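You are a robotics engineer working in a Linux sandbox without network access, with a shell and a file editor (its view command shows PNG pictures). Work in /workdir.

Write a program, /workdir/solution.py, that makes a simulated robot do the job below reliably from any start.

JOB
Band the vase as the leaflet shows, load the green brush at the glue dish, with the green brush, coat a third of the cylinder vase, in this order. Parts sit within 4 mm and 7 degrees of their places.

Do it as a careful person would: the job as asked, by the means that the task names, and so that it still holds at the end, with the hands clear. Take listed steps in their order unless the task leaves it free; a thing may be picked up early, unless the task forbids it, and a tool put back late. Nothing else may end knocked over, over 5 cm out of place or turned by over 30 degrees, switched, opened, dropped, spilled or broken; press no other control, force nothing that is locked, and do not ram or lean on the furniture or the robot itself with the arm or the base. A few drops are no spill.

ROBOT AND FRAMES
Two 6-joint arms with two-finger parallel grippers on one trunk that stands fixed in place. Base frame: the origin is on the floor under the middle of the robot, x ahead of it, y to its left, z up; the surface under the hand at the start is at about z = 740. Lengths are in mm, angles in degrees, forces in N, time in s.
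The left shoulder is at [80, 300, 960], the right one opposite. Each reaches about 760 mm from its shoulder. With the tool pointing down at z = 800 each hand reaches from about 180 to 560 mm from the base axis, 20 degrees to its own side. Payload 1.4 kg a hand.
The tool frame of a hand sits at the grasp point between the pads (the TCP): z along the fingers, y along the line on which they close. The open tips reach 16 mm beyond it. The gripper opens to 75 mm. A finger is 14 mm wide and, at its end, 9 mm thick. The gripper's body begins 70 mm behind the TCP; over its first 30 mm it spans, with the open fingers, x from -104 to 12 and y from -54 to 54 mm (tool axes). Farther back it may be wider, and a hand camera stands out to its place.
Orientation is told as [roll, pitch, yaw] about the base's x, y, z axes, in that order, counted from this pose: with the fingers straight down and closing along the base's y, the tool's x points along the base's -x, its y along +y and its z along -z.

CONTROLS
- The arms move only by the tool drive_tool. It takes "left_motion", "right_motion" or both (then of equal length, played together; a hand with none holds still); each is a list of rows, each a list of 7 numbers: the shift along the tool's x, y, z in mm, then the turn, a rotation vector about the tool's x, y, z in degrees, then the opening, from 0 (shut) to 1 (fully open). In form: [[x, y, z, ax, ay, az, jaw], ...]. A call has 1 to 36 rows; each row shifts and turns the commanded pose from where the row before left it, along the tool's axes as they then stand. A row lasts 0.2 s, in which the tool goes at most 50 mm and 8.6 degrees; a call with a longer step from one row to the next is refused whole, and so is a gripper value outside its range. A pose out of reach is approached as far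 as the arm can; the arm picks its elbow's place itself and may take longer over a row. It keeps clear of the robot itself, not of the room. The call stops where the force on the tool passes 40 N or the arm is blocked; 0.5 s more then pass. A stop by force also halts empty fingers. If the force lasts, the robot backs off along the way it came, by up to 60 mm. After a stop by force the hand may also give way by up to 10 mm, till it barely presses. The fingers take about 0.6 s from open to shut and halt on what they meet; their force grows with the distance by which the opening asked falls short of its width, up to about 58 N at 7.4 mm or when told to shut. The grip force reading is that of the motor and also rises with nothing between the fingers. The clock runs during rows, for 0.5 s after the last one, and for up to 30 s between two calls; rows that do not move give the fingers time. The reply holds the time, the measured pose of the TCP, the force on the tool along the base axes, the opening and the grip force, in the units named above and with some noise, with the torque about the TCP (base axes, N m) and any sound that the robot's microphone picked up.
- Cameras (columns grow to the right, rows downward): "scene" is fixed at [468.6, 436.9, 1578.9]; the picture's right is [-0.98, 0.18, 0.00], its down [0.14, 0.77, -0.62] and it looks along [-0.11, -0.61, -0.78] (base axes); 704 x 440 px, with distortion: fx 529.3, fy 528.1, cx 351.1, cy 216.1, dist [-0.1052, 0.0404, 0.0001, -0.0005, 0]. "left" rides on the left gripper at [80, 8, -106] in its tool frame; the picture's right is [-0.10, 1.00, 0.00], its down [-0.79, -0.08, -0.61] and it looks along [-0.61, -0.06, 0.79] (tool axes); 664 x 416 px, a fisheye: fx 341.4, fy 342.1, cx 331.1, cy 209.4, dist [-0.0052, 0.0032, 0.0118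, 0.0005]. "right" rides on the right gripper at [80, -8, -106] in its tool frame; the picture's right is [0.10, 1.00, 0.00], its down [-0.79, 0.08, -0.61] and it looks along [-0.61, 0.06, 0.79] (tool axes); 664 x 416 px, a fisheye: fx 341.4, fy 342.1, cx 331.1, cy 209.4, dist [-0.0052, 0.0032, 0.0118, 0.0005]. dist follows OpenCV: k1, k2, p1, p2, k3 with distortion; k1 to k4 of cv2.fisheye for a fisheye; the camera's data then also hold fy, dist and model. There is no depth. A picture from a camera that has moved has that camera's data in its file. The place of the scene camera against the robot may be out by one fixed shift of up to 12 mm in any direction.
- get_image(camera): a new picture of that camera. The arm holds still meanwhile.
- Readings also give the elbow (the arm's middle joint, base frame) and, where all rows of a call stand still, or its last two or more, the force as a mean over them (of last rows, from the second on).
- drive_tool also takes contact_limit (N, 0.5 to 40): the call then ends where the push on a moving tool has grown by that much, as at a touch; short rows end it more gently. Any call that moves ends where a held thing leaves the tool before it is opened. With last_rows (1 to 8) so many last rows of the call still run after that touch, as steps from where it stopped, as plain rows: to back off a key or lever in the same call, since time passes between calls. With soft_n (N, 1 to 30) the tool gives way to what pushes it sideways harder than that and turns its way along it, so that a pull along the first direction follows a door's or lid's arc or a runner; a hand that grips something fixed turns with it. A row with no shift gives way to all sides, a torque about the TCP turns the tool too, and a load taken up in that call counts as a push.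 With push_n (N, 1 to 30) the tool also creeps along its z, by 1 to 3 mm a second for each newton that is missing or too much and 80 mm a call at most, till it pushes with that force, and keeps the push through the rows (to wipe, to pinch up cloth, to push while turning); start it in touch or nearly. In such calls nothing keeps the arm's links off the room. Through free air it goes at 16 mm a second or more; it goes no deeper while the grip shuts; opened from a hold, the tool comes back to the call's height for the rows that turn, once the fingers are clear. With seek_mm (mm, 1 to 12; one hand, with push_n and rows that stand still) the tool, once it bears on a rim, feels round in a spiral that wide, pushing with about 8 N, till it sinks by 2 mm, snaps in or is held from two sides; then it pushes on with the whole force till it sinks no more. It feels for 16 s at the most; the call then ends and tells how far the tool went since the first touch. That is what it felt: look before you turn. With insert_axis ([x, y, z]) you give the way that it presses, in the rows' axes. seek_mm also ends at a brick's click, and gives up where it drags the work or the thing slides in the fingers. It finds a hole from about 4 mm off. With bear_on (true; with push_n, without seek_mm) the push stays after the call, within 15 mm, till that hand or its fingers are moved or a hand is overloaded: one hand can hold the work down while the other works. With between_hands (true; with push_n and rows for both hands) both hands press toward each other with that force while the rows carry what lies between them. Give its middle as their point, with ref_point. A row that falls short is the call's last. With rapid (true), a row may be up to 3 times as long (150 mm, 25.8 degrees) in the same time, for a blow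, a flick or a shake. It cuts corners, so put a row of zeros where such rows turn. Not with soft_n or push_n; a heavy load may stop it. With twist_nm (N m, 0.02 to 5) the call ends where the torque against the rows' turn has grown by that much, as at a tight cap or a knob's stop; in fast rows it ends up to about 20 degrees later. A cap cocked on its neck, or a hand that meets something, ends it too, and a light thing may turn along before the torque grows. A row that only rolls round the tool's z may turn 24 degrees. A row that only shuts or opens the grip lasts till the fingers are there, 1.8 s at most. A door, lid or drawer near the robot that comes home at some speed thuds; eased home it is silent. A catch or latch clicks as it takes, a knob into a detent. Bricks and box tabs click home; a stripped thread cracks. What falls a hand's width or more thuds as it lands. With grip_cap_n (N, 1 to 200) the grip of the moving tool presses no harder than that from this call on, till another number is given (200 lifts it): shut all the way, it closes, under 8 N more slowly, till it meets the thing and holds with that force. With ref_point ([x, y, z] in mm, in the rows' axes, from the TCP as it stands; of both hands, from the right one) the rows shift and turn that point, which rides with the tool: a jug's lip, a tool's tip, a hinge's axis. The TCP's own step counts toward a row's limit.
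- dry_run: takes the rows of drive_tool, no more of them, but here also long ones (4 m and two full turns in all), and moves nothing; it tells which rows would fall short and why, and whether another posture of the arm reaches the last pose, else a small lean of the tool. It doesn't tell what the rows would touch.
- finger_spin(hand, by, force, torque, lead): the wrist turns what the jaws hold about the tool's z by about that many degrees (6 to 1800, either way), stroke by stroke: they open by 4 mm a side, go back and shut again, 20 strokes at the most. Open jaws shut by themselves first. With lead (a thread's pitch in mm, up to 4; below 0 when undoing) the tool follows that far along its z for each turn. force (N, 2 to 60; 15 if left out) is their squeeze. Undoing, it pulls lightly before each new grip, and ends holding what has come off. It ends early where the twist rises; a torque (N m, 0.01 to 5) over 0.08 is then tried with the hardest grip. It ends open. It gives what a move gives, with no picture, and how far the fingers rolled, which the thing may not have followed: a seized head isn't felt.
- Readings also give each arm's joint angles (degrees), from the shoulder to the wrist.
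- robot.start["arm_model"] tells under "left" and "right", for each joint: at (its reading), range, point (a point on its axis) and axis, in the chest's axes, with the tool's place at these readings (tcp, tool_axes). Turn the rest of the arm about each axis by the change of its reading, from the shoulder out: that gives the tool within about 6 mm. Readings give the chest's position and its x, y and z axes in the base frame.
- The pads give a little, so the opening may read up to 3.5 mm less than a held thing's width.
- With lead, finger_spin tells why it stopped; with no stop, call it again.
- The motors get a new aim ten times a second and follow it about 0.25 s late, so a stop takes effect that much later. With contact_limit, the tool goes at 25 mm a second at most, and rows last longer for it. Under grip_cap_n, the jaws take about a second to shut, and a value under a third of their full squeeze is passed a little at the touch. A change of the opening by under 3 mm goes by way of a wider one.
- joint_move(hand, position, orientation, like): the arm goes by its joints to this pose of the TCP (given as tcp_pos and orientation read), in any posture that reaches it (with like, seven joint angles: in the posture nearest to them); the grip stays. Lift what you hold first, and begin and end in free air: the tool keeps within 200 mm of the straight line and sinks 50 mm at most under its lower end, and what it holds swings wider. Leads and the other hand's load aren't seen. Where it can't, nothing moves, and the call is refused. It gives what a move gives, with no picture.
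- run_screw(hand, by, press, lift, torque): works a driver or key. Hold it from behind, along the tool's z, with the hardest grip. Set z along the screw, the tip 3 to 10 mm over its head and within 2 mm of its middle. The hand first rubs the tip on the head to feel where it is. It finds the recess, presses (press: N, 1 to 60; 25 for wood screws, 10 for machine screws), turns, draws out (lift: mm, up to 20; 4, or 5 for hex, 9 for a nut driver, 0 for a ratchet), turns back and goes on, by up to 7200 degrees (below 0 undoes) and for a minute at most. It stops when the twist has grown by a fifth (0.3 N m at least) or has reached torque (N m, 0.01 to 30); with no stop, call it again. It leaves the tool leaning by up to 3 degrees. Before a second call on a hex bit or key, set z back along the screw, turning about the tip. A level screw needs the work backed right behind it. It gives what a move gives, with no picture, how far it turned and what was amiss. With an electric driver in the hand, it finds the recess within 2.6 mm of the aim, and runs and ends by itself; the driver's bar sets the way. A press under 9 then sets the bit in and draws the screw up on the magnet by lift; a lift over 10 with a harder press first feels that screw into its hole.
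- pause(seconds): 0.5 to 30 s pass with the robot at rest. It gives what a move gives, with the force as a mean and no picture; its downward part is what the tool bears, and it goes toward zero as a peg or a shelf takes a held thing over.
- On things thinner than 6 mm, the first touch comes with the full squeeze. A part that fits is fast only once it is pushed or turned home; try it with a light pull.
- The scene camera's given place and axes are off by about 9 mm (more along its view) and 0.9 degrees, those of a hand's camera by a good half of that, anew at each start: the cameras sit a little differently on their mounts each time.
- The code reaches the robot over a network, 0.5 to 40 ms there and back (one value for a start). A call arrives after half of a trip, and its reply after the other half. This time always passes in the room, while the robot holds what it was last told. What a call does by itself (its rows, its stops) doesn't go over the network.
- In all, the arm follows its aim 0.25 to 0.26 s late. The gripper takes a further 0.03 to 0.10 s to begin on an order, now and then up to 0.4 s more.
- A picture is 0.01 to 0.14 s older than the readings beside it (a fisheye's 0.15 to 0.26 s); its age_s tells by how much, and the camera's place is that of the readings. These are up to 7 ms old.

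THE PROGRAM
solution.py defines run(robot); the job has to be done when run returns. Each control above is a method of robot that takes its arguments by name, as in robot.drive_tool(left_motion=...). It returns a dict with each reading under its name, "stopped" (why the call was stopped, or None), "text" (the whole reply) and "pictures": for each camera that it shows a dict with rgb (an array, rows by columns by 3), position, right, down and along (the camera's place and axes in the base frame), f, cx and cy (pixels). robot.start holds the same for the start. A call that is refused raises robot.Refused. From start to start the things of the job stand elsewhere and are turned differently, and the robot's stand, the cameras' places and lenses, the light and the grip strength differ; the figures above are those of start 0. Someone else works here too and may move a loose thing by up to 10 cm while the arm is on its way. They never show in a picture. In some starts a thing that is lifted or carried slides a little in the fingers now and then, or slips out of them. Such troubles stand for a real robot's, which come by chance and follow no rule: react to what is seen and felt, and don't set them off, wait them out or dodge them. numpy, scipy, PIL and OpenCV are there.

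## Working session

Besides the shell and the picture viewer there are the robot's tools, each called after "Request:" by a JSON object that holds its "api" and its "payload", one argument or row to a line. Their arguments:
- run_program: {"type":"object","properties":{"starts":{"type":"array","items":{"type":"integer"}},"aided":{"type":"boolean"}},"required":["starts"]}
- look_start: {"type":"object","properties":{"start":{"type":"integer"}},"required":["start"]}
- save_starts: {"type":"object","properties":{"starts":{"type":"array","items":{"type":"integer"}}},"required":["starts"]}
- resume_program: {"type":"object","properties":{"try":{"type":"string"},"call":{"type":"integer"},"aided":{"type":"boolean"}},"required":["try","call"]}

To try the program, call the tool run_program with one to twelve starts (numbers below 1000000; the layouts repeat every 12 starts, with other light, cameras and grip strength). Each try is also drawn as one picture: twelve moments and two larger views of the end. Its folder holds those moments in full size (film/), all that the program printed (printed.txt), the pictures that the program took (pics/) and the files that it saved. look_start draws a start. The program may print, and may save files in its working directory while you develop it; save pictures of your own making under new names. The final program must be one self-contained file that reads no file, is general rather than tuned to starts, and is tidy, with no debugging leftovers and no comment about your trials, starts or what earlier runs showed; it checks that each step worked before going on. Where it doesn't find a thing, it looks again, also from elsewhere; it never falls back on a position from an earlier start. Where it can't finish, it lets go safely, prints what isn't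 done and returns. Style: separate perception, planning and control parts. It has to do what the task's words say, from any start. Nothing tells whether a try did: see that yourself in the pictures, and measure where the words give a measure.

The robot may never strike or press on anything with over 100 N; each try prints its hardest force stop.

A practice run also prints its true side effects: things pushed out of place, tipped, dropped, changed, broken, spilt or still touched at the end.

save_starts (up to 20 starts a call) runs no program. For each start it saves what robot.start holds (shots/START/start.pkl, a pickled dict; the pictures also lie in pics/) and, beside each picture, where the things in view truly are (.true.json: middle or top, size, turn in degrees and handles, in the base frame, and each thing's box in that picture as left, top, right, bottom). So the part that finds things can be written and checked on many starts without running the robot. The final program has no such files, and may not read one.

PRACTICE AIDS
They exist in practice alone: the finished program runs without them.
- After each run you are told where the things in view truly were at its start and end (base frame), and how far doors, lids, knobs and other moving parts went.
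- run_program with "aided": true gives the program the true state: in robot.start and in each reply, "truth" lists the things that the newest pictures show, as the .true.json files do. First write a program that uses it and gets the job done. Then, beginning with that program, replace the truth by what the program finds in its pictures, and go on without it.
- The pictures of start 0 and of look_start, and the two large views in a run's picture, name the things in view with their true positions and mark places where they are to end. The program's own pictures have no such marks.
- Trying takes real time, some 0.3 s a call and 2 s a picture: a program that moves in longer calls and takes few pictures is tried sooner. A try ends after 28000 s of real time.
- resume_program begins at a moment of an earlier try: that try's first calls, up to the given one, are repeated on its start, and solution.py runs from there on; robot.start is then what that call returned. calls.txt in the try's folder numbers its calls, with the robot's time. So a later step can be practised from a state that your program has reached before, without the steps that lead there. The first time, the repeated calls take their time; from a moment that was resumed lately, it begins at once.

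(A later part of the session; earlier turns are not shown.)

```bash
cd /workdir; cat src/70_assembly.py
```

```text
# ======================================================================================
# The job: finding the things and putting the vase together
# ======================================================================================

LAST_GAP, FIRST_DEPTH = 10.0, 12.0


class Builder(Worker):
    """Finds things, takes them and seats them."""

    def begin(self):
        """Learn how the cameras sit, clear the view and find the board roughly."""
        pictures = self.robot.start["pictures"]
        for hand, arm in self.arms.items():
            self.calibration.find_mount(View(pictures[hand]), arm.posture)
        views = [self.view_of(picture, camera) for camera, picture in pictures.items()]
        for hand in HANDS:
            with contextlib.suppress(Setback):
                self.slide(hand, parking_pose(hand), 200)
        self.calibration.expect_board(views + [self.look("scene")])

    def locate(self):
        """Look around, round by round, until no thing is missing."""
        views = []
        for looks in lookouts(self.calibration.board, self.scene.last_seen(self.missing())):
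            for hand, point, distance, elevation in looks:
                self.park(OTHER[hand])
                views.append(self.look_at(hand, point, distance, elevation))
            self.park(hand)
            views = [view for view in views if view is not None] + [self.look("scene")]
            if not self.calibration.board_settled or sum(map(self.calibration.revise, views)) < 2:
                self.calibration.settle_board(views)
                for view in views:
                    self.calibration.revise(view)
            self.scene.find(views, self.missing())
            if not self.missing():
                return
        raise Setback("the " + " and the ".join(kind.name for kind in self.missing()) + " cannot be found")

    def confirm(self, views, kind, spread=None):
        if not self.scene.confirm(views, kind, spread):
            raise Setback(f"the {kind.name} is not where it was")

    def holder_of(self, kind):
        return next((hand for hand, arm in self.arms.items() if arm.held is kind), None)

    def close_on(self, kind, grasp, spread=None):
        """Come up to a thing, looking on the way, and grip it."""
        hand, arm = grasp.hand, self.arms[grasp.hand]

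        def aim():
            return self.scene.places[kind] @ inverse(grasp.in_hand)

        arm.grasp = grasp
        arm.grip(grasp.opening)
        self.go(hand, backed_off(aim(), grasp.stand_off))
        self.confirm([self.look(hand)], kind, spread)
        self.slide(hand, backed_off(aim(), 0.55 * grasp.stand_off), 60)
        self.confirm([self.look(hand)], kind, spread)
        self.reach(hand, aim())
        arm.grip(0)
        place = self.scene.lift(kind)
        if not grasp.holds_at(arm.opening):
            raise Setback(f"the fingers have not closed on the {kind.name}")
        arm.held, arm.in_hand = kind, squared(kind, inverse(self.tool(hand)) @ place, grasp)

    def take(self, kind, grasp):
        """Grip a thing and lift it. A part that slides far through the fingers is let down again."""
        hand, arm = grasp.hand, self.arms[grasp.hand]
        self.close_on(kind, grasp)
        gripped, place = arm.in_hand, self.tool(hand) @ arm.in_hand
        self.slide(hand, shifted(self.tool(hand), LIFT * Z), free=False)
        self.check_grip(hand)
        if kind.radius and slip_between(gripped, arm.in_hand)[0] > 15:
            self.slide(hand, shifted(place, -2 * Z) @ inverse(arm.in_hand), 25, free=False)
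            self.release(hand)
            self.withdraw(hand, grasp.stand_off)
            raise Setback(f"the {kind.name} has slid through the fingers")

    def check_grip(self, hand, view=None, must_see=True):
        """Feel that a thing is still held, and see how it sits in the fingers."""
        arm = self.arms[hand]
        if not arm.grasp.holds_at(arm.opening):
            raise Setback(f"the {arm.held.name} has slipped out of the fingers")
        in_hand = self.scene.in_hand([view or self.look(hand, learn=False)], arm.held, self.tool(hand), arm.in_hand, arm.grasp.spread)
        if in_hand is not None:
            arm.in_hand = in_hand
        elif must_see:
            raise Setback(f"the {arm.held.name} does not sit in the fingers as it should")

    def release(self, hand):
        """Open the fingers, and believe the thing to stay where it is."""
        arm = self.arms[hand]
        self.scene.places[arm.held] = self.tool(hand) @ arm.in_hand
        arm.held = None
        arm.grip(arm.grasp.opening)

    def fetch(self, kind):
        """Take a part so that it can be seated, after moving it first if it lies too awkwardly."""
        for moved in (False, True):
            self.park_both()
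            grasp = plan_grasp(self.scene, kind, self.scene.places[kind], clasps(kind), self.empty_space)
            if grasp is not None:
                return self.take(kind, grasp)
            if not moved:
                self.move(kind)
        raise Setback(f"no hand can take the {kind.name}")

    def move(self, kind):
        """Stand a round thing on a better place."""
        self.park_both()
        plan = plan_move(self.scene, kind, self.empty_space)
        if plan is None:
            raise Setback(f"no hand can move the {kind.name} to a better place")
        grasp, site = plan
        self.take(kind, grasp)
        self.set_down(grasp.hand, [site])

    def set_down(self, hand, sites):
        """Stand a held round thing on the first of some level places that will do."""
        arm = self.arms[hand]
        kind, space = arm.held, self.empty_space(hand, opening=arm.grasp.opening)
        for site in sites:
            effort, spin = best_arrival(space, kind, arm.in_hand, site, 0)
            if effort < math.inf:
                break
        else:
            raise Setback(f"the {kind.name} cannot be set down")
        self.park(OTHER[hand])
        self.go(hand, shifted(spun(site, spin), hover_of(kind) * Z) @ inverse(arm.in_hand))
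        self.check_grip(hand, must_see=False)
        self.slide(hand, shifted(spun(site, spin), -3 * Z) @ inverse(arm.in_hand), 25, free=False)
        self.release(hand)
        self.scene.places[kind] = self.scene.levelled(self.scene.places[kind])
        self.withdraw(hand, 80)
        self.confirm([self.look(hand)], kind)

    def watch(self, hand, point, tools):
        """Have a hand look at a point from the side, out of the way of some poses of the other hand."""
        space, other = self.space(hand), self.space(OTHER[hand])
        busy = [replace(space, other_arm=other.balls_at(joints)) for joints in map(other.joints_for, tools) if joints is not None]
        aside = (joints for joints in viewpoints(space, point, 230, 20) if all(each.clearance(joints) > 25 for each in busy))
        if not self.try_go(hand, aside):
            raise Setback(f"the {hand} hand finds no place to watch from")
        return self.look(hand)

    def line_up(self, hand, approach, aside):
        """Bring a held part square over its seat, or as far aside of it as asked. Gives its foot and the gap that is left."""
        doubt = 4.0
        for _ in range(8):
            measured = approach.measure({camera: self.look(camera, learn=False) for camera in HANDS}, self.tool(hand), doubt)
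            if measured is None:
                raise Setback(f"the {approach.kind.name} and its seat are not both to be seen")
            (offset, lean), doubt = measured, 2.0
            self.arms[hand].in_hand = approach.seen[hand][0]
            part = self.tool(hand) @ self.arms[hand].in_hand
            foot, gap = part[:3, 3], -offset[2]
            downward = self.descent(hand, foot)[1]
            miss = offset + aside - gap * downward
            if length(lean) > 2.0 or length(miss) > 4.0 or not 4 < gap < 18:
                self.slide(hand, nudged(part, np.r_[offset + aside - LAST_GAP * downward, lean]) @ inverse(part) @ self.tool(hand), 25)
            elif length(miss) > approach.seat.slack:
                self.nudge(hand, foot, miss, 0.6 * approach.seat.slack)
            else:
                break
        return foot, gap

    def insert(self, hand, approach):
        """Lower a part into the mouth of its seat, trying a little to each side if it stands on the rim. Gives its depth."""
        outward = direction(bearing_from(hand, self.tool(hand)[:3, 3]))
        for aside in (0 * Z, 0 * Z, outward, -outward, np.cross(Z, outward), np.cross(outward, Z)):
            foot, gap = self.line_up(hand, approach, aside * approach.seat.slack)
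            travel = self.lower(hand, foot, gap + FIRST_DEPTH)
            if travel > gap + 5.5:
                return travel - gap
            self.lower(hand, foot - travel * Z, -LAST_GAP)
        raise Setback(f"the {approach.kind.name} does not go into its seat")

    def seat(self, kind):
        """Put a part on its base, under the eyes of both hands."""
        if self.holder_of(kind) is None:
            self.fetch(kind)
        hand, seat = self.holder_of(kind), SEATS[kind]
        arm, watcher = self.arms[hand], OTHER[hand]
        mouth, depth = seat_of(self.scene, kind, arm.in_hand)
        effort, spin = best_arrival(self.empty_space(hand, [VASE]), kind, arm.in_hand, mouth, depth)
        if effort == math.inf:
            self.set_down(hand, free_sites(self.scene, kind, mouth)[:30:3])
            raise Setback(f"the {kind.name} cannot be brought to its seat in this grip")

        def tool_at(height):
            return spun(self.scene.places[seat.base], spin) @ pose(position=(seat.mouth + height) * Z) @ inverse(arm.in_hand)

        planned = arm.in_hand
        self.park(watcher)
        self.go(hand, tool_at(hover_of(kind)))
        self.check_grip(hand)
        if np.any(slip_between(planned, arm.in_hand) > (8, 6)):
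            raise Setback(f"the {kind.name} has shifted in the fingers")
        self.confirm([self.watch(watcher, mouth[:3, 3], [tool_at(-depth), backed_off(tool_at(-depth), 80)])], seat.base)
        entered = self.insert(hand, Approach(self.scene, kind, arm.in_hand))
        home = depth + (2 if depth >= seat.mouth - seat.rest else 0)
        self.slide(hand, shifted(self.tool(hand), (entered - home) * mouth[:3, 2]), 30, free=False)
        self.release(hand)
        self.withdraw(hand, 85)
        views = [self.look(hand), self.look_at(watcher, carry(self.scene.places[seat.base], (seat.rest + 15) * Z), 240, 25)]
        if not self.scene.check_seat([view for view in views if view], kind):
            raise Setback(f"the {kind.name} does not sit in its place")
```

```bash
cd /workdir; cat src/80_coating.py src/90_run.py
```

```text
# ======================================================================================
# The job: working with the brush
# ======================================================================================

PASSING_SPREAD = {HELPER: (0.5, 3.0, 4.0, 1.2, 4.0, 1.2), PAINTER: (4.0, 4.0, 4.0, 1.5, 3.0, 1.5)}
SIDE_VIEW_SPREAD = (3.0, 0.3, 5.0, 0.3, 4.0, 1.0)
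CLOSE_UP_SPREAD = np.array([4.0, 4.0, 3.0, 0.5, 0.5, 0.0])
STROKES_PER_DIP, MOST_SWEEPS = 10, 3
SHARE_PER_LOAD, SHARE_WANTED, MOST_USED_PER_STROKE = 0.27, 0.37, 0.13
TINT_OF_GLUE, FADING_PER_LOAD, FADING_WHEN_SPENT = 0.55, 0.172, 0.25


class Coat:
    """How far the coating has come. Glue does not show on the glass, so its share is reckoned from how the bristles fade."""

    def __init__(self):
        self.share, self.sweeps, self.harder = 0.0, 0, 0.0
        self.to_do, self.unreckoned = [], []
        self.strokes_left = 0
        self.dry = self.full = self.spent = None

    @property
    def finished(self):
        return self.share > SHARE_WANTED or (self.sweeps >= MOST_SWEEPS and not self.to_do and not self.unreckoned)

    def refill(self, tint):
        """Note the bristles' tint after a dip. Tells whether they have taken up glue."""
        if tint < (self.dry + TINT_OF_GLUE if self.spent is None else (self.spent + self.full) / 2 - 0.03):
            return False
        self.full, self.strokes_left = tint, STROKES_PER_DIP
        return True

    def reckon(self, tint):
        """Count the glue that has gone since the last dip. Stripes that cannot have got their part are to be brushed again."""
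        fading = (self.full - tint) / (self.full - self.dry)
        used = float(np.clip(fading / FADING_PER_LOAD, 0, min(MOST_USED_PER_STROKE * len(self.unreckoned), 1)))
        self.share += used * SHARE_PER_LOAD
        if fading > FADING_WHEN_SPENT:
            self.to_do = self.unreckoned[-3:] + self.to_do
        elif self.sweeps == 1 and self.harder < 4 and used < 0.04 * (len(self.unreckoned) - 2):
            self.to_do, self.harder = self.unreckoned + self.to_do, self.harder + 2.5
        self.spent, self.unreckoned = tint, []


class Painter(Builder):
    """Takes the brush, loads it, coats the vase and puts the brush back."""

    def __init__(self, robot):
        super().__init__(robot)
        self.coat, self.dip_depth = Coat(), 0.0
        self.brush_home = self.showing = self.examined_opening = None

    def ready_to_paint(self):
        return self.holder_of(BRUSH) == PAINTER and self.arms[PAINTER].grasp.for_painting

    def pick_up_brush(self):
        """Take the brush across its handle, if possible so that the helper can pass it on."""
        self.park_both()
        middle = self.scene.places[BRUSH][:3, 3]
        view = self.look_at(min(HANDS, key=lambda hand: reach_from(hand, middle)), middle, 250, 60)
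        self.confirm([view or self.look("scene")], BRUSH)
        place = self.scene.places[BRUSH]
        self.brush_home = place if self.brush_home is None else self.brush_home
        grasps = cross_grasps(self.scene, HELPER, place, self.empty_space)
        passable = (grasp for grasp in grasps if plan_handover(grasp, pen_grasps(), self.empty_space))
        grasp = next(itertools.chain(passable, grasps), None) or next(iter(cross_grasps(self.scene, PAINTER, place, self.empty_space)), None)
        if grasp is None:
            raise Setback("no hand can take the brush")
        self.park(OTHER[grasp.hand])
        self.take(BRUSH, grasp)

    def lay_brush(self, places):
        hand = self.holder_of(BRUSH)
        arm = self.arms[hand]
        brush = plan_laying(self.empty_space(hand, opening=arm.grasp.opening), arm.in_hand, arm.grasp.opening, places)
        if brush is None:
            raise Setback("there is no place for the brush")
        self.park(OTHER[hand])
        self.go(hand, laying_pose(arm.in_hand, shifted(brush, LIFT * Z)))
        self.check_grip(hand, self.look(hand), must_see=False)
        self.slide(hand, laying_pose(arm.in_hand, shifted(brush, -1 * Z)), 30, free=False)
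        self.release(hand)
        self.withdraw(hand, 70)
        self.confirm([self.look(hand)], BRUSH)

    def hand_over(self, giver, grasps):
        """Pass the brush to the other hand, which takes it in one of these grasps. Tells whether there was a way to do so."""
        arm = self.arms[giver]
        plan = plan_handover(replace(arm.grasp, in_hand=arm.in_hand), grasps, self.empty_space)
        if plan is None:
            return False
        frame, grasp = plan
        self.park(grasp.hand)
        self.go(giver, frame @ inverse(arm.in_hand))
        self.check_grip(giver)
        self.scene.places[BRUSH] = self.tool(giver) @ arm.in_hand
        self.close_on(BRUSH, grasp, spread_about(self.tool(giver), PASSING_SPREAD[giver], self.scene.places[BRUSH]))
        arm.held = None
        arm.grip(arm.grasp.opening)
        self.withdraw(giver, arm.grasp.stand_off + 15)
        self.park(giver)
        self.check_grip(grasp.hand)
        return True

    def take_brush(self):
        """Bring the brush into the painter's grasp, by way of the helper's."""
        self.examined_opening, self.coat.strokes_left = None, 0
        if self.holder_of(BRUSH) is None:
            self.pick_up_brush()
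        if self.holder_of(BRUSH) != HELPER or not self.hand_over(HELPER, pen_grasps()):
            self.lay_brush(brush_places(self.scene))
            raise Setback("the brush had to be laid down to be taken in another way")

    def put_brush_back(self):
        """Lay the brush where it was first found, or else as near to there as can be."""
        places = brush_places(self.scene, self.brush_home)
        if self.ready_to_paint() and len(self.arms[PAINTER].shunned) < 5:
            for place in places[:7]:
                if self.hand_over(PAINTER, cross_grasps(self.scene, HELPER, place, self.empty_space, CENTRED, 3)):
                    break
        self.lay_brush(places)

    def tip(self, tool):
        return tool @ tip_frame(self.arms[PAINTER].in_hand)

    def grip_is_known(self):
        """Whether the brush sticks out as far as it was seen to. Its own hand's camera cannot tell, but its tapered handle does."""
        return self.examined_opening is not None and abs(self.arms[PAINTER].opening - self.examined_opening) < 1

    def examine(self):
        """Show the brush to the helper's camera, which sees from the side how it sits in the fingers. Gives the bristles' tint.

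        Tints are compared, so the same view is used again for as long as it serves."""
        arm = self.arms[PAINTER]
        self.park(HELPER)
        showing, self.showing = self.showing or plan_showing(self.space(PAINTER), self.space(HELPER), arm.in_hand), None
        if showing is None:
            raise Setback("the brush cannot be shown to the other hand")
        self.go(PAINTER, showing[0] @ inverse(tip_frame(arm.in_hand)))
        self.check_grip(PAINTER)
        if not self.try_go(HELPER, showing[1:]):
            raise Setback(f"there is no clear way for the {HELPER} hand")
        seen = self.scene.from_aside(self.look(HELPER), arm.posture, BRUSH, arm.in_hand, SIDE_VIEW_SPREAD)
        tint = None if seen is None else bristle_tint(seen[0], self.tool(PAINTER) @ seen[1])
        if tint is None:
            raise Setback("the bristles are not to be seen")
        arm.in_hand, self.showing, self.examined_opening = seen[1], showing, arm.opening
        self.coat.dry = tint if self.coat.dry is None else self.coat.dry
        self.park(HELPER)
        self.check_grip(PAINTER)
        return tint

    def reckon(self):
        self.coat.reckon(self.examine())

    def load(self):
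        """Dip the brush, and see that it has taken up glue. It goes deeper next time if it has not."""
        self.dip()
        if not self.coat.refill(self.examine()):
            self.dip_depth = min(self.dip_depth + 3, 6)
            raise Setback("the brush has not taken up glue")

    def dip(self):
        """Lower the bristles to the floor of the dish. They go less deep next time if they have pushed it along."""
        arm = self.arms[PAINTER]
        tip = plan_dip(self.space(PAINTER), arm.in_hand, self.scene.places[DISH])
        if tip is None:
            raise Setback("the brush cannot reach into the dish")

        def tool_at(height):
            return shifted(self.scene.places[DISH] @ tip, height * Z) @ inverse(tip_frame(arm.in_hand))

        self.go(PAINTER, tool_at(ABOVE_DISH))
        view = self.look(PAINTER)
        self.confirm([view], DISH)
        self.check_grip(PAINTER, view)
        before = self.scene.places[DISH]
        self.slide(PAINTER, [tool_at(DISH_HEIGHT + 8), tool_at(-self.dip_depth)], 40, free=False)
        arm.wait(5)
        self.slide(PAINTER, tool_at(ABOVE_DISH), 50, free=False)
        if not self.scene.confirm([self.look(PAINTER)], DISH) or length(difference(self.scene.places[DISH], before)[:2]) > 3:
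            self.dip_depth = max(self.dip_depth - 2, -4)

    def press_at(self, stroke, height, way_in):
        """Slide the tip to a height on the vase and press it on, till it has pushed the glass away or is held back by it."""
        vase = self.scene.places[VASE]
        for harder in (0, 3):
            aim = stroke.pressing(self.arms[PAINTER].in_hand, vase, height, self.coat.harder + harder)
            self.slide(PAINTER, [*way_in, aim], 40, free=False)
            aimed, reached = (length(local(vase, self.tip(tool)[:3, 3])[:2]) for tool in (aim, self.tool(PAINTER)))
            if reached < VASE.radius - 1.5 or reached > aimed + 6:
                return
            way_in = []

    def brush_stripe(self):
        """Brush the next stripe from top to bottom. Every other sweep round the vase runs between the stripes of the one before."""
        arm, coat = self.arms[PAINTER], self.coat
        if not coat.to_do:
            coat.to_do = plan_sweep(self.space(PAINTER), arm.in_hand, self.scene.places[VASE], coat.sweeps % 2 * STRIPE / 2)
            coat.sweeps += 1
            if not coat.to_do:
                raise Setback("the brush cannot reach the vase")
        stroke = plan_stroke(self.space(PAINTER), arm.in_hand, self.scene.places[VASE], coat.to_do.pop(0))

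        def way_out(height):
            return stroke.way_out(arm.in_hand, self.scene.places[VASE], height)

        if stroke.effort < math.inf:
            self.go(PAINTER, way_out(STROKE_TOP)[-1])
            view = self.look(PAINTER, learn=False)
            self.confirm([view], VASE, CLOSE_UP_SPREAD)
            self.check_grip(PAINTER, view)
            coat.unreckoned.append(stroke.azimuth)
            coat.strokes_left -= 1
            self.press_at(stroke, STROKE_TOP, way_out(STROKE_TOP)[:1])
            self.press_at(stroke, STROKE_BOTTOM, [])
            self.slide(PAINTER, way_out(STROKE_BOTTOM), 70, free=False)
        if not coat.to_do:
            coat.strokes_left = 0


# ======================================================================================
# The job: its steps in their order
# ======================================================================================

MOST_SETBACKS = 25


class Job(Painter):
    def __init__(self, robot):
        super().__init__(robot)
        self.inspected, self.setbacks = False, 0

    def steps(self):
        """Each step's name, whether it is done, and what does it."""
        scene, coat, tower = self.scene, self.coat, self.scene.tower()
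        standing = VASE in tower or PEDESTAL in tower and is_good_site(scene, scene.places[PEDESTAL])
        yield "find the things", not self.missing(), self.locate
        yield "stand the pedestal within reach", standing, lambda: self.build(self.move, PEDESTAL)
        for kind in SEATS:
            yield f"seat the {kind.name}", kind in tower, lambda kind=kind: self.build(self.seat, kind)
        yield "take the brush", coat.finished or self.ready_to_paint(), self.take_brush
        yield "see how much glue has gone on", coat.strokes_left > 0 or not coat.unreckoned, self.reckon
        yield "see how the brush sits in the fingers", coat.finished or self.grip_is_known(), self.examine
        yield "load the brush", coat.finished or coat.strokes_left > 0, self.load
        yield "coat a third of the vase", coat.finished, self.brush_stripe
        yield "put the brush back", self.holder_of(BRUSH) is None, self.put_brush_back
        yield "check the banded vase", self.inspected, self.inspect

    def build(self, action, kind):
        """Do a step of the assembly, which needs free hands."""
        self.inspected = False
        self.put_away(keep=kind if kind is not PEDESTAL else None)
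        action(kind)

    def put_away(self, keep=None):
        for hand, arm in self.arms.items():
            if arm.held is BRUSH:
                self.put_brush_back()
            elif arm.held not in (None, keep):
                self.set_down(hand, free_sites(self.scene, arm.held, self.tool(hand))[:30:3])

    def inspect(self):
        """See that the vase and its bands still sit as they should."""
        self.park_both()
        views = [self.look_at(HELPER, VASE.middle(self.scene.places[VASE]), 280, 25) or self.look("scene")]
        self.confirm(views, PEDESTAL)
        for kind in (WIDE_BAND, LIPPED_BAND):
            if not self.scene.check_seat(views, kind):
                raise Setback(f"the {kind.name} does not sit in its place")
        self.inspected = True

    def recover(self):
        """After a setback: note what has left the fingers, and get the hands clear."""
        for hand, arm in self.arms.items():
            arm.shunned.append(arm.goal)
            with contextlib.suppress(Setback):
                arm.wait()
            if arm.held is not None and not arm.grasp.holds_at(arm.opening):
                self.scene.lose(arm.held, self.tool(hand) @ arm.in_hand)
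                arm.held = None
            self.scene.places.pop(arm.held, None)
        for hand, arm in self.arms.items():
            with contextlib.suppress(Setback):
                if arm.held is None and arm.jaw == 0:
                    arm.grip(arm.grasp.opening)
                self.back_out(hand)

    def attempt(self, name, action):
        """Do a step and tell whether it has worked."""
        try:
            action()
        except Setback as setback:
            print(f"Setback in '{name}': {setback}.")
            self.setbacks += 1
            self.recover()
            return False
        return True

    def work(self):
        """Do the first step that is not done, again and again. After three setbacks in a row, what is held is taken afresh."""
        while self.setbacks < MOST_SETBACKS:
            name, action = next(((name, action) for name, done, action in self.steps() if not done), (None, None))
            if action is None:
                break
            if not self.attempt(name, action):
                if len(self.arms[PAINTER].shunned) % 3 == 0:
                    self.attempt("free the hands", self.put_away)
            elif action != self.locate:
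                for arm in self.arms.values():
                    arm.shunned.clear()
        self.finish()

    def finish(self):
        """Let go of what is still held, get the hands clear and say how the job stands."""
        undone = [name for name, done, _ in self.steps() if not done]
        for name, action in (("free the hands", self.put_away), ("get the hands clear", self.park_both)):
            if not any(self.attempt(name, action) for _ in range(6)):
                undone.append(name)
        if not undone and self.coat.share < 1 / 3:
            undone.append("coat a third of the vase")
        print("Not done: " + "; ".join(undone) + "." if undone else "The vase is banded and coated, and the brush is back.")
        print(f"By the glue that has left the bristles, about {self.coat.share:.0%} of the vase is coated.")


def run(robot):
    job = Job(robot)
    job.begin()
    job.work()
```

```bash
cd /workdir; cat tools/lg.sh; cat exp/debug.py | head -220; grep -h Setback runs/036_start*/printed.txt | sort | uniq -c | sort -rn
```

```text
#!/bin/bash
# lg.sh RUN from to [width] : log lines of calls from..to without the match lines
awk -v a=$2 -v b=$3 '$1>=a && $1<=b' /workdir/runs/$1*/log.txt | grep -v "state saved" | { if [ -z "$ALL" ]; then grep -v "^ *[0-9]* *[0-9.]* *\. "; else cat; fi; } | cut -c1-${4:-230}


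# ---------------------------------------------------------------- debugging harness
import pickle, copyreg, os, time, functools, traceback
np.set_printoptions(precision=2, suppress=True, linewidth=220)
RESUME = None; PEEK = False; STOP_AFTER = None
class _P(pickle.Pickler):
    def persistent_id(s, o):
        if isinstance(o, Kind): return 'K' + o.name
        if isinstance(o, Logged): return 'robot'
        if isinstance(o, type) and o.__module__ == Job.__module__: return 'C' + o.__name__
def dump(o, f):
    with open(f, 'wb') as h: _P(h).dump(o)
class Logged:
    def __init__(s, robot): s.robot = robot; s.start = robot.start; s.Refused = robot.Refused; s.count = 0; s.t = 0; s.truth = {}; s.last = robot.start; s.pics = 0
    def __getattr__(s, name):
        def call(**kw):
            r = getattr(s.robot, name)(**kw); s.count += 1; s.t = r.get('time_s', s.t); s.last = r
            for t in r.get('truth') or []: s.truth[t['name']] = t
            if r.get('stopped'): log('STOP', r['stopped'])
            if 'out of reach' in r.get('text', ''): log('SHORT', ' | '.join(l for l in r['text'].splitlines() if not l.startswith(('left_', 'right_', 'chest'))))
            if name == 'drive_tool' and any(w in r.get('text', '') for w in ('thud', 'sound', 'click')): log('SOUND', [l for l in r['text'].splitlines() if 'thud' in l or 'sound' in l])
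            return r
        return call
import json; MOVES = open('moves.jsonl', 'w')
R = None; DEPTH = [0]; SHOTS = []; LOG = open('log.txt', 'w')
def brief(v):
    if isinstance(v, Kind): return v.name
    if isinstance(v, Stroke): return f'S{v.azimuth}/{v.grazing}/{v.slope}'
    if isinstance(v, Match): return f'M({brief(v.pose)} s{v.support:.2f} n{v.seen})'
    if isinstance(v, View): return f'V{getattr(v, "n", "")}'
    if isinstance(v, np.ndarray) and v.shape == (4, 4): return f'<{v[0,3]:.1f},{v[1,3]:.1f},{v[2,3]:.1f} t{min(tilt_of(v), 180 - tilt_of(v)):.1f} y{heading(v[:3,0]):.0f}>'
    if isinstance(v, np.ndarray): return str(v) if v.size <= 8 else f'arr{v.shape}'
    if isinstance(v, float): return f'{v:.2f}'
    if isinstance(v, (list, tuple)): return '(' + ' '.join(map(brief, v[:8])) + ')'
    if isinstance(v, dict): return '{' + ' '.join(f'{brief(k)}:{brief(x)}' for k, x in v.items()) + '}'
    if isinstance(v, (str, int, bool, type(None), np.bool_)): return str(v)
    if isinstance(v, Grasp): return f'Grasp({v.hand} tilt{180 - tilt_of(v.in_hand):.0f} {v.in_hand[:3,3]} off{v.stand_off:.0f} open{v.opening:.0f})'
    return type(v).__name__
def log(*a): print(f'{R.count:4d} {R.t:6.1f} ' + ' ' * DEPTH[0] + ' '.join(map(brief, a)), file=LOG, flush=True)
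def trace(owner, name, enter=False, after=None, args=True):
    f = getattr(owner, name) if not isinstance(owner, dict) else owner[name]
    @functools.wraps(f)
    def g(*a, **k):
        shown = [x for x in a if not isinstance(x, (Worker, Scene, Approach, Space))] if args else []
        if enter: log('>', name, *shown)
        DEPTH[0] += 1; t = time.process_time()
        try: r = f(*a, **k)
        finally: DEPTH[0] -= 1
        t = time.process_time() - t
        if not enter or r is not None: log(name, *([] if enter else shown), '=', r, *(after(*a) if after else []), *([f'cpu{t:.1f}'] if t > 1 and not enter else []))
        return r
    owner.__setitem__(name, g) if isinstance(owner, dict) else setattr(owner, name, g)
def truth_of(*names):
    return [f"{k.split()[0][:4]}:{t['centre']}t{t['tilt']}" for k, t in R.truth.items() if any(n in k for n in names)]
_look = Worker.look
def look(self, camera, learn=True):
    v = _look(self, camera, learn); v.n = len(SHOTS)
    SHOTS.append(dict(n=R.count, cam=camera, pose=v.pose, postures={h: vars(a.posture) for h, a in self.arms.items()}, tools={h: self.tool(h) for h in HANDS}, truth=R.last.get('truth'), label='',
                      places={k.name: p for k, p in self.scene.places.items()}, held={h: (a.held.name, a.in_hand) for h, a in self.arms.items() if a.held}, board=self.calibration.board))
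    log('look', camera, v, *(truth_of(*[a.held.name.split()[0] if a.held is not VASE else 'cylinder' for a in self.arms.values() if a.held], 'cylinder', 'pedestal') if R.truth and not learn else []))
    return v
Worker.look = look
_learn = Calibration.learn
def learn(self, view):
    ok = _learn(self, view)
    if not ok: log('  (board not matched)')
    return ok
Calibration.learn = learn
def install():
    for n in ('locate', 'take', 'seat', 'set_down', 'recover', 'line_up', 'watch', 'withdraw', 'release', 'begin', 'close_on', 'hand_over', 'load', 'examine', 'dip', 'brush_stripe', 'put_brush_back', 'inspect', 'insert', 'back_out', 'take_brush', 'move', 'pick_up_brush', 'lay_brush', 'put_away') + tuple(globals().get('MORE', ())):
        if hasattr(Job, n): trace(Job, n, enter=True)
    for n in ('go', 'slide'): trace(Worker, n, after=lambda s, h, T, *a: ['err', difference(s.tool(h), np.reshape(T, (-1, 4, 4))[-1]), 'q', s.arms[h].joints.round()])
    trace(Worker, 'nudge'); trace(Worker, 'lower'); trace(Arm, 'grip', after=lambda s, *a: [s.opening])
    trace(Scene, 'find', after=lambda s, *a: [s.places]); trace(Scene, 'check_seat', after=lambda s, v, k, *a: [s.places.get(k)]); trace(Scene, 'in_hand'); trace(Approach, 'measure')
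    trace(Calibration, 'settle_board', after=lambda s, *a: [s.board]); trace(Scene, 'confirm', after=lambda s, v, k, *a: [s.places.get(k)]); trace(Calibration, 'find_mount', after=lambda s, *a: [s.mount_support], args=False)
    g = globals()
    for n in ('search', 'plan_grasp', 'find_board', 'plan_handover', 'plan_dip', 'bristle_tint', 'plan_sweep', 'plan_showing', 'plan_laying', 'cross_grasps', 'slip_between') + tuple(g.get('MORE_FUNCTIONS', ())):
        if n != 'best_arrival': trace(g, n, args=False)
    _press = Painter.press_at
    def press_at(self, stroke, height, way):
        r = _press(self, stroke, height, way); p = local(self.scene.places[VASE], self.tip(self.tool('left'))[:3, 3])
        log('PRESS', stroke.azimuth, stroke.grazing, stroke.slope, height, 'sunk', VASE.radius - length(p[:2]), 'z', p[2], 'az', heading(self.tip(self.tool('left'))[:3, 3] - self.scene.places[VASE][:3, 3]) % 360)
        if PEEK:
            self.look('left', learn=False); b, v = (next(t for k, t in R.truth.items() if n in k) for n in ('green', 'cylinder'))
            along = self.tip(self.tool('left'))[:3, 0]; tip = np.array(b['centre']) + 106 * (direction(b['yaw']) * length(along[:2]) + along[2] * Z) - v['centre']
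            log('TRUE', f"az {heading(tip) % 360:.0f} r {length(tip[:2]):.1f} z {tip[2] + 72.5:.0f} vase yaw {v['yaw']} tilt {v['tilt']} own az {(heading(tip) - v['yaw']) % 360:.0f} graze {wrap(b['yaw'] - heading(tip)):.0f}")
        return r
    Painter.press_at = press_at
    trace(Coat, 'reckon', after=lambda s, *a: [vars(s)]); trace(Coat, 'refill', after=lambda s, *a: [vars(s)])
    _tint = g['bristle_tint']
    def tint(view, brush):
        log('RAW', view.sample(view.rgb, view.project(carry(brush, box_points(range(86, 102), range(-5, 6), [0])))).mean(0) * view.white, view.white); return _tint(view, brush)
    g['bristle_tint'] = tint
    _follow = Arm.follow
    def follow(self, path, speed=210.0, free=True):
        b, x = self.bias, self.extra_friction; turning = self.timed(path, speed)[1][-1]; _follow(self, path, speed, free)
        print(json.dumps(dict(n=R.count, hand=self.hand, speed=speed, free=free, held=self.held and self.held.name, **{k: np.round(v, 3).tolist() for k, v in dict(start=path[0], goal=path[-1], got=self.joints, side=self.side, turning=turning, bias=b, extra=x, command=self.command).items()})), file=MOVES, flush=True)
    Arm.follow = follow
    _align_thing = align_thing
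    def at(views, kind, *a, **k):
        m = _align_thing(views, kind, *a, **k); log('.', views, kind, m); return m
    g['align_thing'] = at
    _steps = Job.steps
    def steps(self):
        save(self); dump(self, f'state_{R.count}.pkl'); log('== state saved')
        if STOP_AFTER and STOP_AFTER(self): raise RuntimeError('stop')
        yield from _steps(self)
    Job.steps = steps
def save(job): pickle.dump((SHOTS, [], job.calibration.__dict__), open('shots.pkl', 'wb'))
def load_job(path):
    class U(pickle.Unpickler):
        def persistent_load(s, p): return R if p == 'robot' else globals()[p[1:]] if p[0] == 'C' else next(k for k in KINDS if k.name == p[1:])
    return U(open(path, 'rb')).load()
def upgrade(job):
    if not hasattr(job.scene, 'seated'):
        job.scene.seated = {k for k in SEATS}
        for k, seat in SEATS.items(): job.scene.places[k] = job.scene.places[seat.base] @ pose(position=seat.rest * Z)
    if 'sweeps' not in vars(getattr(job, 'coat', job)): job.coat = Coat()
    for k, v in dict(coat=Coat(), brush_home=None, showing=None, examined_opening=None, dip_depth=0.0, setbacks=0, inspected=False).items(): vars(job).setdefault(k, v)
    vars(job.coat).setdefault('spent', None)
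    for a in job.arms.values():
        vars(a).setdefault('goal', a.joints); vars(a).setdefault('shunned', [])
        g = a.grasp
        if g is not None and 'widths' not in vars(g):
            g.for_painting = g.hand == 'left' and g.opening == 40
            g.widths = (3.5, 11.0) if g.for_painting else (6.0, 14.0) if a.held is BRUSH else (g.width - 3.5, g.width + 3.5)
            if g.for_painting: g.spread = END_ON_SPREAD
_print = print
def run(robot):
    global R, print
    R = Logged(robot); install()
    def print(*a, **k):
        if 'file' not in k: log('PRINT', *a)
        _print(*a, **k)
    job = None
    try:
        if RESUME:
            job = load_job(RESUME); upgrade(job); R.count = int(RESUME.split('_')[-1][:-4])
        else:
            job = Job(R); job.begin()
        job.work()
    except Exception:
        log(traceback.format_exc()); _print(traceback.format_exc()[-700:])
    finally:
        if job: save(job); log('END', job.scene.places); _print('sim time', R.t, 'calls', R.count, 'pics', len(SHOTS), 'cpu', round(time.process_time()))
     11 Setback in 'load the brush': the bristles are not to be seen.
      9 Setback in 'see how the brush sits in the fingers': the bristles are not to be seen.
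      8 Setback in 'seat the wide band': no hand can move the wide band to a better place.
      7 Setback in 'seat the wide band': something holds the right hand back.
      3 Setback in 'take the brush': something holds the right hand back.
      3 Setback in 'see how much glue has gone on': the bristles are not to be seen.
      2 Setback in 'take the brush': the brush is not where it was.
      2 Setback in 'take the brush': the brush had to be laid down to be taken in another way.
      2 Setback in 'seat the wide band': the wide band is not where it was.
      2 Setback in 'seat the vase': the vase and its seat are not both to be seen.
      2 Setback in 'load the brush': the brush has not taken up glue.
      2 Setback in 'free the hands': the brush does not sit in the fingers as it should.
      2 Setback in 'coat a third of the vase': the left hand cannot reach that far.
      1 Setback in 'take the brush': the right hand cannot reach that far.
      1 Setback in 'stand the pedestal within reach': the right arm stopped: stopped in row 10 (right hand): the held thing left the tool; the commanded pose is now the measured one.
      1 Setback in 'see how the brush sits in the fingers': the right arm stopped: stopped in row 20 (right hand): the arm was blocked; the commanded pose is now the measured one.
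      1 Setback in 'see how much glue has gone on': the brush does not sit in the fingers as it should.
      1 Setback in 'seat the wide band': the right arm stopped: it cannot go there.
      1 Setback in 'seat the vase': the vase has shifted in the fingers.
      1 Setback in 'seat the vase': the vase does not go into its seat.
      1 Setback in 'put the brush back': something holds the right hand back.
      1 Setback in 'load the brush': the left hand cannot reach that far.
      1 Setback in 'load the brush': the left arm stopped: stopped in row 12 (left hand): the held thing left the tool; the commanded pose is now the measured one.
      1 Setback in 'coat a third of the vase': the left arm stopped: stopped in row 36 (left hand): the held thing left the tool; the commanded pose is now the measured one.
      1 Setback in 'coat a third of the vase': the left arm stopped: stopped in row 10 (left hand): the held thing left the tool; the commanded pose is now the measured one.
      1 Setback in 'coat a third of the vase': the brush has slipped out of the fingers.
      1 Setback in 'coat a third of the vase': the brush does not sit in the fingers as it should.
```

```bash
cd /workdir; grep -n "Setback" runs/036_start{72,76,77,78,80,82,83}/printed.txt | cut -c1-220
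```

```text
runs/036_start72/printed.txt:1:Setback in 'seat the wide band': no hand can move the wide band to a better place.
runs/036_start72/printed.txt:2:Setback in 'seat the wide band': no hand can move the wide band to a better place.
runs/036_start72/printed.txt:3:Setback in 'seat the wide band': no hand can move the wide band to a better place.
runs/036_start72/printed.txt:4:Setback in 'seat the wide band': no hand can move the wide band to a better place.
runs/036_start72/printed.txt:5:Setback in 'seat the wide band': no hand can move the wide band to a better place.
runs/036_start72/printed.txt:6:Setback in 'seat the wide band': no hand can move the wide band to a better place.
runs/036_start72/printed.txt:7:Setback in 'seat the wide band': no hand can move the wide band to a better place.
runs/036_start72/printed.txt:8:Setback in 'seat the wide band': no hand can move the wide band to a better place.
runs/036_start76/printed.txt:1:Setback in 'take the brush': something holds the right hand back.
runs/036_start76/printed.txt:2:Setback in 'take the brush': the brush had to be laid down to be taken in another way.
runs/036_start76/printed.txt:3:Setback in 'coat a third of the vase': the left arm stopped: stopped in row 36 (left hand): the held thing left the tool; the commanded pose is now the measured one.
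runs/036_start76/printed.txt:4:Setback in 'load the brush': the bristles are not to be seen.
runs/036_start76/printed.txt:5:Setback in 'coat a third of the vase': the left hand cannot reach that far.
runs/036_start76/printed.txt:6:Setback in 'see how much glue has gone on': the brush does not sit in the fingers as it should.
runs/036_start76/printed.txt:7:Setback in 'see how much glue has gone on': the bristles are not to be seen.
runs/036_start76/printed.txt:8:Setback in 'see how much glue has gone on': the bristles are not to be seen.
runs/036_start76/printed.txt:9:Setback in 'free the hands': the brush does not sit in the fingers as it should.
runs/036_start76/printed.txt:10:Setback in 'free the hands': the brush does not sit in the fingers as it should.
runs/036_start77/printed.txt:1:Setback in 'seat the wide band': something holds the right hand back.
runs/036_start77/printed.txt:2:Setback in 'seat the wide band': something holds the right hand back.
runs/036_start77/printed.txt:3:Setback in 'seat the wide band': something holds the right hand back.
runs/036_start77/printed.txt:4:Setback in 'seat the wide band': the wide band is not where it was.
runs/036_start77/printed.txt:5:Setback in 'seat the wide band': something holds the right hand back.
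runs/036_start77/printed.txt:6:Setback in 'seat the wide band': something holds the right hand back.
runs/036_start77/printed.txt:7:Setback in 'seat the wide band': something holds the right hand back.
runs/036_start77/printed.txt:8:Setback in 'seat the wide band': something holds the right hand back.
runs/036_start78/printed.txt:1:Setback in 'take the brush': the brush had to be laid down to be taken in another way.
runs/036_start78/printed.txt:2:Setback in 'load the brush': the bristles are not to be seen.
runs/036_start78/printed.txt:3:Setback in 'load the brush': the bristles are not to be seen.
runs/036_start78/printed.txt:4:Setback in 'load the brush': the bristles are not to be seen.
runs/036_start78/printed.txt:5:Setback in 'coat a third of the vase': the left hand cannot reach that far.
runs/036_start78/printed.txt:6:Setback in 'load the brush': the left hand cannot reach that far.
runs/036_start78/printed.txt:7:Setback in 'coat a third of the vase': the left arm stopped: stopped in row 10 (left hand): the held thing left the tool; the commanded pose is now the measured one.
runs/036_start78/printed.txt:8:Setback in 'take the brush': the right hand cannot reach that far.
runs/036_start80/printed.txt:1:Setback in 'seat the vase': the vase does not go into its seat.
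runs/036_start80/printed.txt:2:Setback in 'take the brush': something holds the right hand back.
runs/036_start80/printed.txt:3:Setback in 'coat a third of the vase': the brush has slipped out of the fingers.
runs/036_start80/printed.txt:4:Setback in 'load the brush': the bristles are not to be seen.
runs/036_start80/printed.txt:5:Setback in 'load the brush': the brush has not taken up glue.
runs/036_start80/printed.txt:6:Setback in 'load the brush': the brush has not taken up glue.
runs/036_start80/printed.txt:7:Setback in 'take the brush': something holds the right hand back.
runs/036_start80/printed.txt:8:Setback in 'take the brush': the brush is not where it was.
runs/036_start82/printed.txt:1:Setback in 'seat the vase': the vase has shifted in the fingers.
runs/036_start82/printed.txt:2:Setback in 'seat the vase': the vase and its seat are not both to be seen.
runs/036_start82/printed.txt:3:Setback in 'seat the vase': the vase and its seat are not both to be seen.
runs/036_start82/printed.txt:4:Setback in 'seat the wide band': the right arm stopped: it cannot go there.
runs/036_start82/printed.txt:5:Setback in 'load the brush': the bristles are not to be seen.
runs/036_start83/printed.txt:1:Setback in 'see how the brush sits in the fingers': the bristles are not to be seen.
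runs/036_start83/printed.txt:2:Setback in 'see how the brush sits in the fingers': the bristles are not to be seen.
runs/036_start83/printed.txt:3:Setback in 'see how the brush sits in the fingers': the bristles are not to be seen.
runs/036_start83/printed.txt:4:Setback in 'take the brush': the brush is not where it was.
runs/036_start83/printed.txt:5:Setback in 'see how the brush sits in the fingers': the bristles are not to be seen.
runs/036_start83/printed.txt:6:Setback in 'see how the brush sits in the fingers': the bristles are not to be seen.
runs/036_start83/printed.txt:7:Setback in 'see how the brush sits in the fingers': the bristles are not to be seen.
runs/036_start83/printed.txt:8:Setback in 'see how the brush sits in the fingers': the bristles are not to be seen.
```

```bash
cd /workdir; grep -n "PRINT" runs/036_start77/log.txt | cut -c1-150; grep -n "> seat wide" runs/036_start77/log.txt | head -3; awk '/> seat wide/{c++} c>=1 && c<=3' runs/036_start77/log.txt | grep -v "state saved" | grep -v "^ *[0-9]* *[0-9.]* *\. " | cut -c1-230 | head -90
```

```text
190:  71  181.8 PRINT Setback in 'seat the wide band': something holds the right hand back.
213:  83  232.1 PRINT Setback in 'seat the wide band': something holds the right hand back.
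236:  95  281.6 PRINT Setback in 'seat the wide band': something holds the right hand back.
255: 102  324.1 PRINT Setback in 'seat the wide band': the wide band is not where it was.
288: 120  388.4 PRINT Setback in 'seat the wide band': something holds the right hand back.
311: 132  439.1 PRINT Setback in 'seat the wide band': something holds the right hand back.
336: 144  483.0 PRINT Setback in 'seat the wide band': something holds the right hand back.
359: 156  534.1 PRINT Setback in 'seat the wide band': something holds the right hand back.
366: 160  543.1 PRINT Not done: seat the wide band; seat the lipped band; take the brush; see how the brush sits in the fingers; load the brush; coat 
367: 160  543.1 PRINT By the glue that has left the bristles, about 0% of the vase is coated.
172:  61  131.8 > seat wide band
196:  74  186.8 > seat wide band
219:  86  237.1 > seat wide band
  61  131.8 > seat wide band
  62  136.6  go left <275.0,320.0,985.0 t0.0 y180> = None err [ 1.58  0.86 -2.28 -0.26 -0.37 -0.18] q [  5.  -4. 108.  74.  91.   3.]
  63  139.8  go right <275.0,-320.0,985.0 t0.0 y180> = None err [-0.19  1.42 -0.42  0.08  0.23 -0.01] q [ -3.  -2. 107.  77.  90.  -6.]
  63  139.8  plan_grasp = None cpu8.4
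  63  139.8  > move wide band
  63  139.8   plan_grasp = Grasp(right tilt15 [-8.92  0.   18.35] off60 open75) cpu9.4
  63  139.8   plan_grasp = Grasp(right tilt20 [-10.84  27.    18.79] off60 open30) cpu15.1
  63  139.8   > take wide band Grasp(right tilt20 [-10.84  27.    18.79] off60 open30)
  63  139.8    > close_on wide band Grasp(right tilt20 [-10.84  27.    18.79] off60 open30)
  64  170.9     grip Arm 30.00 = None 29.90
  65  174.3     go right <234.4,-148.8,826.6 t19.9 y-120> = None err [-1.35 -0.35  0.88  0.12  0.21  0.04] q [ 47.  30. 111.  59.  95. -15.]
  66  174.3     look right V24
  66  174.3     confirm (V24) wide band None = True <203.1,-149.4,748.6 t0.0 y-0>
  67  176.5     slide right <230.2,-156.4,801.0 t20.0 y-120> 60 = None err [-0.7  -0.97  1.05 -0.12  0.27 -0.14] q [ 46.  32. 115.  53.  95. -15.]
  68  176.5     look right V25
  68  176.5     confirm (V25) wide band None = True <203.2,-149.5,747.5 t0.1 y-0>
  70  179.9     slide right <224.7,-166.2,769.0 t20.1 y-120> 40 True = None err [ 1.53  3.26 14.41  0.09  0.44  0.2 ] q [ 46.  34. 118.  49.  95. -16.]
  71  181.8     slide right <224.7,-166.2,769.0 t20.1 y-120> 20 False = None err [ 1.6   3.11 14.31  0.16  0.56  0.47] q [ 46.  34. 118.  49.  95. -16.]
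  71  181.8 PRINT Setback in 'seat the wide band': something holds the right hand back.
  71  181.8 > recover
  73  183.7  > back_out left
  73  183.7  > back_out right
  74  186.8 > put_away
  74  186.8 > seat wide band
  75  190.3  go right <275.0,-320.0,985.0 t0.0 y180> = None err [ 0.03 -1.83 -0.15 -0.23  0.18 -0.05] q [ -4.  -3. 107.  76.  91.  -6.]
  75  190.3  plan_grasp = None cpu8.2
  75  190.3  > move wide band
  75  190.3   plan_grasp = Grasp(left tilt35 [ 6.9   0.   15.56] off60 open75) cpu9.7
  75  190.3   plan_grasp = Grasp(right tilt10 [-7.47 27.   19.7 ] off60 open30) cpu13.9
  75  190.3   > take wide band Grasp(right tilt10 [-7.47 27.   19.7 ] off60 open30)
  75  190.3    > close_on wide band Grasp(right tilt10 [-7.47 27.   19.7 ] off60 open30)
  76  221.2     grip Arm 30.00 = None 29.90
  77  224.8     go right <230.8,-152.5,827.3 t10.1 y-110> = None err [-1.38 -0.71  0.64  0.16  0.05  0.11] q [ 49.  19. 123.  48.  94. -24.]
  78  224.8     look right V26
  78  224.8     confirm (V26) wide band None = True <203.1,-149.1,748.2 t0.1 y-0>
  79  226.9     slide right <228.9,-156.6,801.5 t10.0 y-110> 60 = None err [-1.33 -1.73 -0.5  -0.17  0.3  -0.21] q [ 48.  22. 126.  42.  94. -24.]
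  80  226.9     look right V27
  80  226.9     confirm (V27) wide band None = True <203.1,-149.1,748.1 t0.2 y-0>
  82  230.3     slide right <227.1,-161.9,768.9 t10.2 y-110> 40 True = None err [ 0.4   1.56 10.26  0.04  0.21  0.1 ] q [ 48.  26. 128.  37.  94. -24.]
  83  232.1     slide right <227.1,-161.9,768.9 t10.2 y-110> 20 False = None err [ 0.38  1.43 10.27  0.07  0.31  0.17] q [ 48.  26. 128.  37.  94. -24.]
  83  232.1 PRINT Setback in 'seat the wide band': something holds the right hand back.
  83  232.1 > recover
  85  234.0  > back_out left
  85  234.0  > back_out right
  86  237.1 > put_away
  86  237.1 > seat wide band
  87  240.7  go right <275.0,-320.0,985.0 t0.0 y180> = None err [ 0.42  0.09  0.37 -0.19  0.1  -0.12] q [ -3.  -3. 107.  77.  91.  -5.]
  87  240.7  plan_grasp = None cpu7.0
  87  240.7  > move wide band
  87  240.7   plan_grasp = Grasp(left tilt35 [ 6.9   0.   15.56] off60 open75) cpu8.4
  87  240.7   plan_grasp = Grasp(right tilt20 [-10.84 -27.    18.79] off60 open30) cpu13.5
  87  240.7   > take wide band Grasp(right tilt20 [-10.84 -27.    18.79] off60 open30)
  87  240.7    > close_on wide band Grasp(right tilt20 [-10.84 -27.    18.79] off60 open30)
  88  270.6     grip Arm 30.00 = None 30.10
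  89  274.2     go right <234.1,-155.3,825.9 t19.8 y110> = None err [-1.61 -0.72 -1.02 -0.13 -0.13  0.29] q [ 16.   5. 146.  31.  71.  83.]
  90  274.2     look right V28
  90  274.2     confirm (V28) wide band None = True <202.3,-151.8,747.6 t0.1 y-0>
  91  276.2     slide right <230.1,-149.7,800.0 t20.0 y110> 60 = None err [ 0.29  0.32  1.47 -0.18 -0.2   0.05] q [ 17.  11. 148.  23.  71.  85.]
  92  276.2     look right V29
  92  276.2     confirm (V29) wide band None = True <202.2,-152.0,746.8 t0.1 y-0>
  94  279.6     slide right <226.2,-139.3,768.2 t20.0 y110> 40 True = None err [-1.82  4.15 14.39  2.57  1.85 -1.13] q [ 19.  17. 149.  15.  67.  88.]
  95  281.6     slide right <226.2,-139.3,768.2 t20.0 y110> 20 False = None err [-1.87  5.38 14.42  2.88  2.13 -1.2 ] q [ 19.  17. 149.  15.  67.  88.]
  95  281.6 PRINT Setback in 'seat the wide band': something holds the right hand back.
  95  281.6 > recover
  97  283.4  > back_out left
  97  283.4  > back_out right
  98  286.6 > put_away
  98  286.6 > put_away
```

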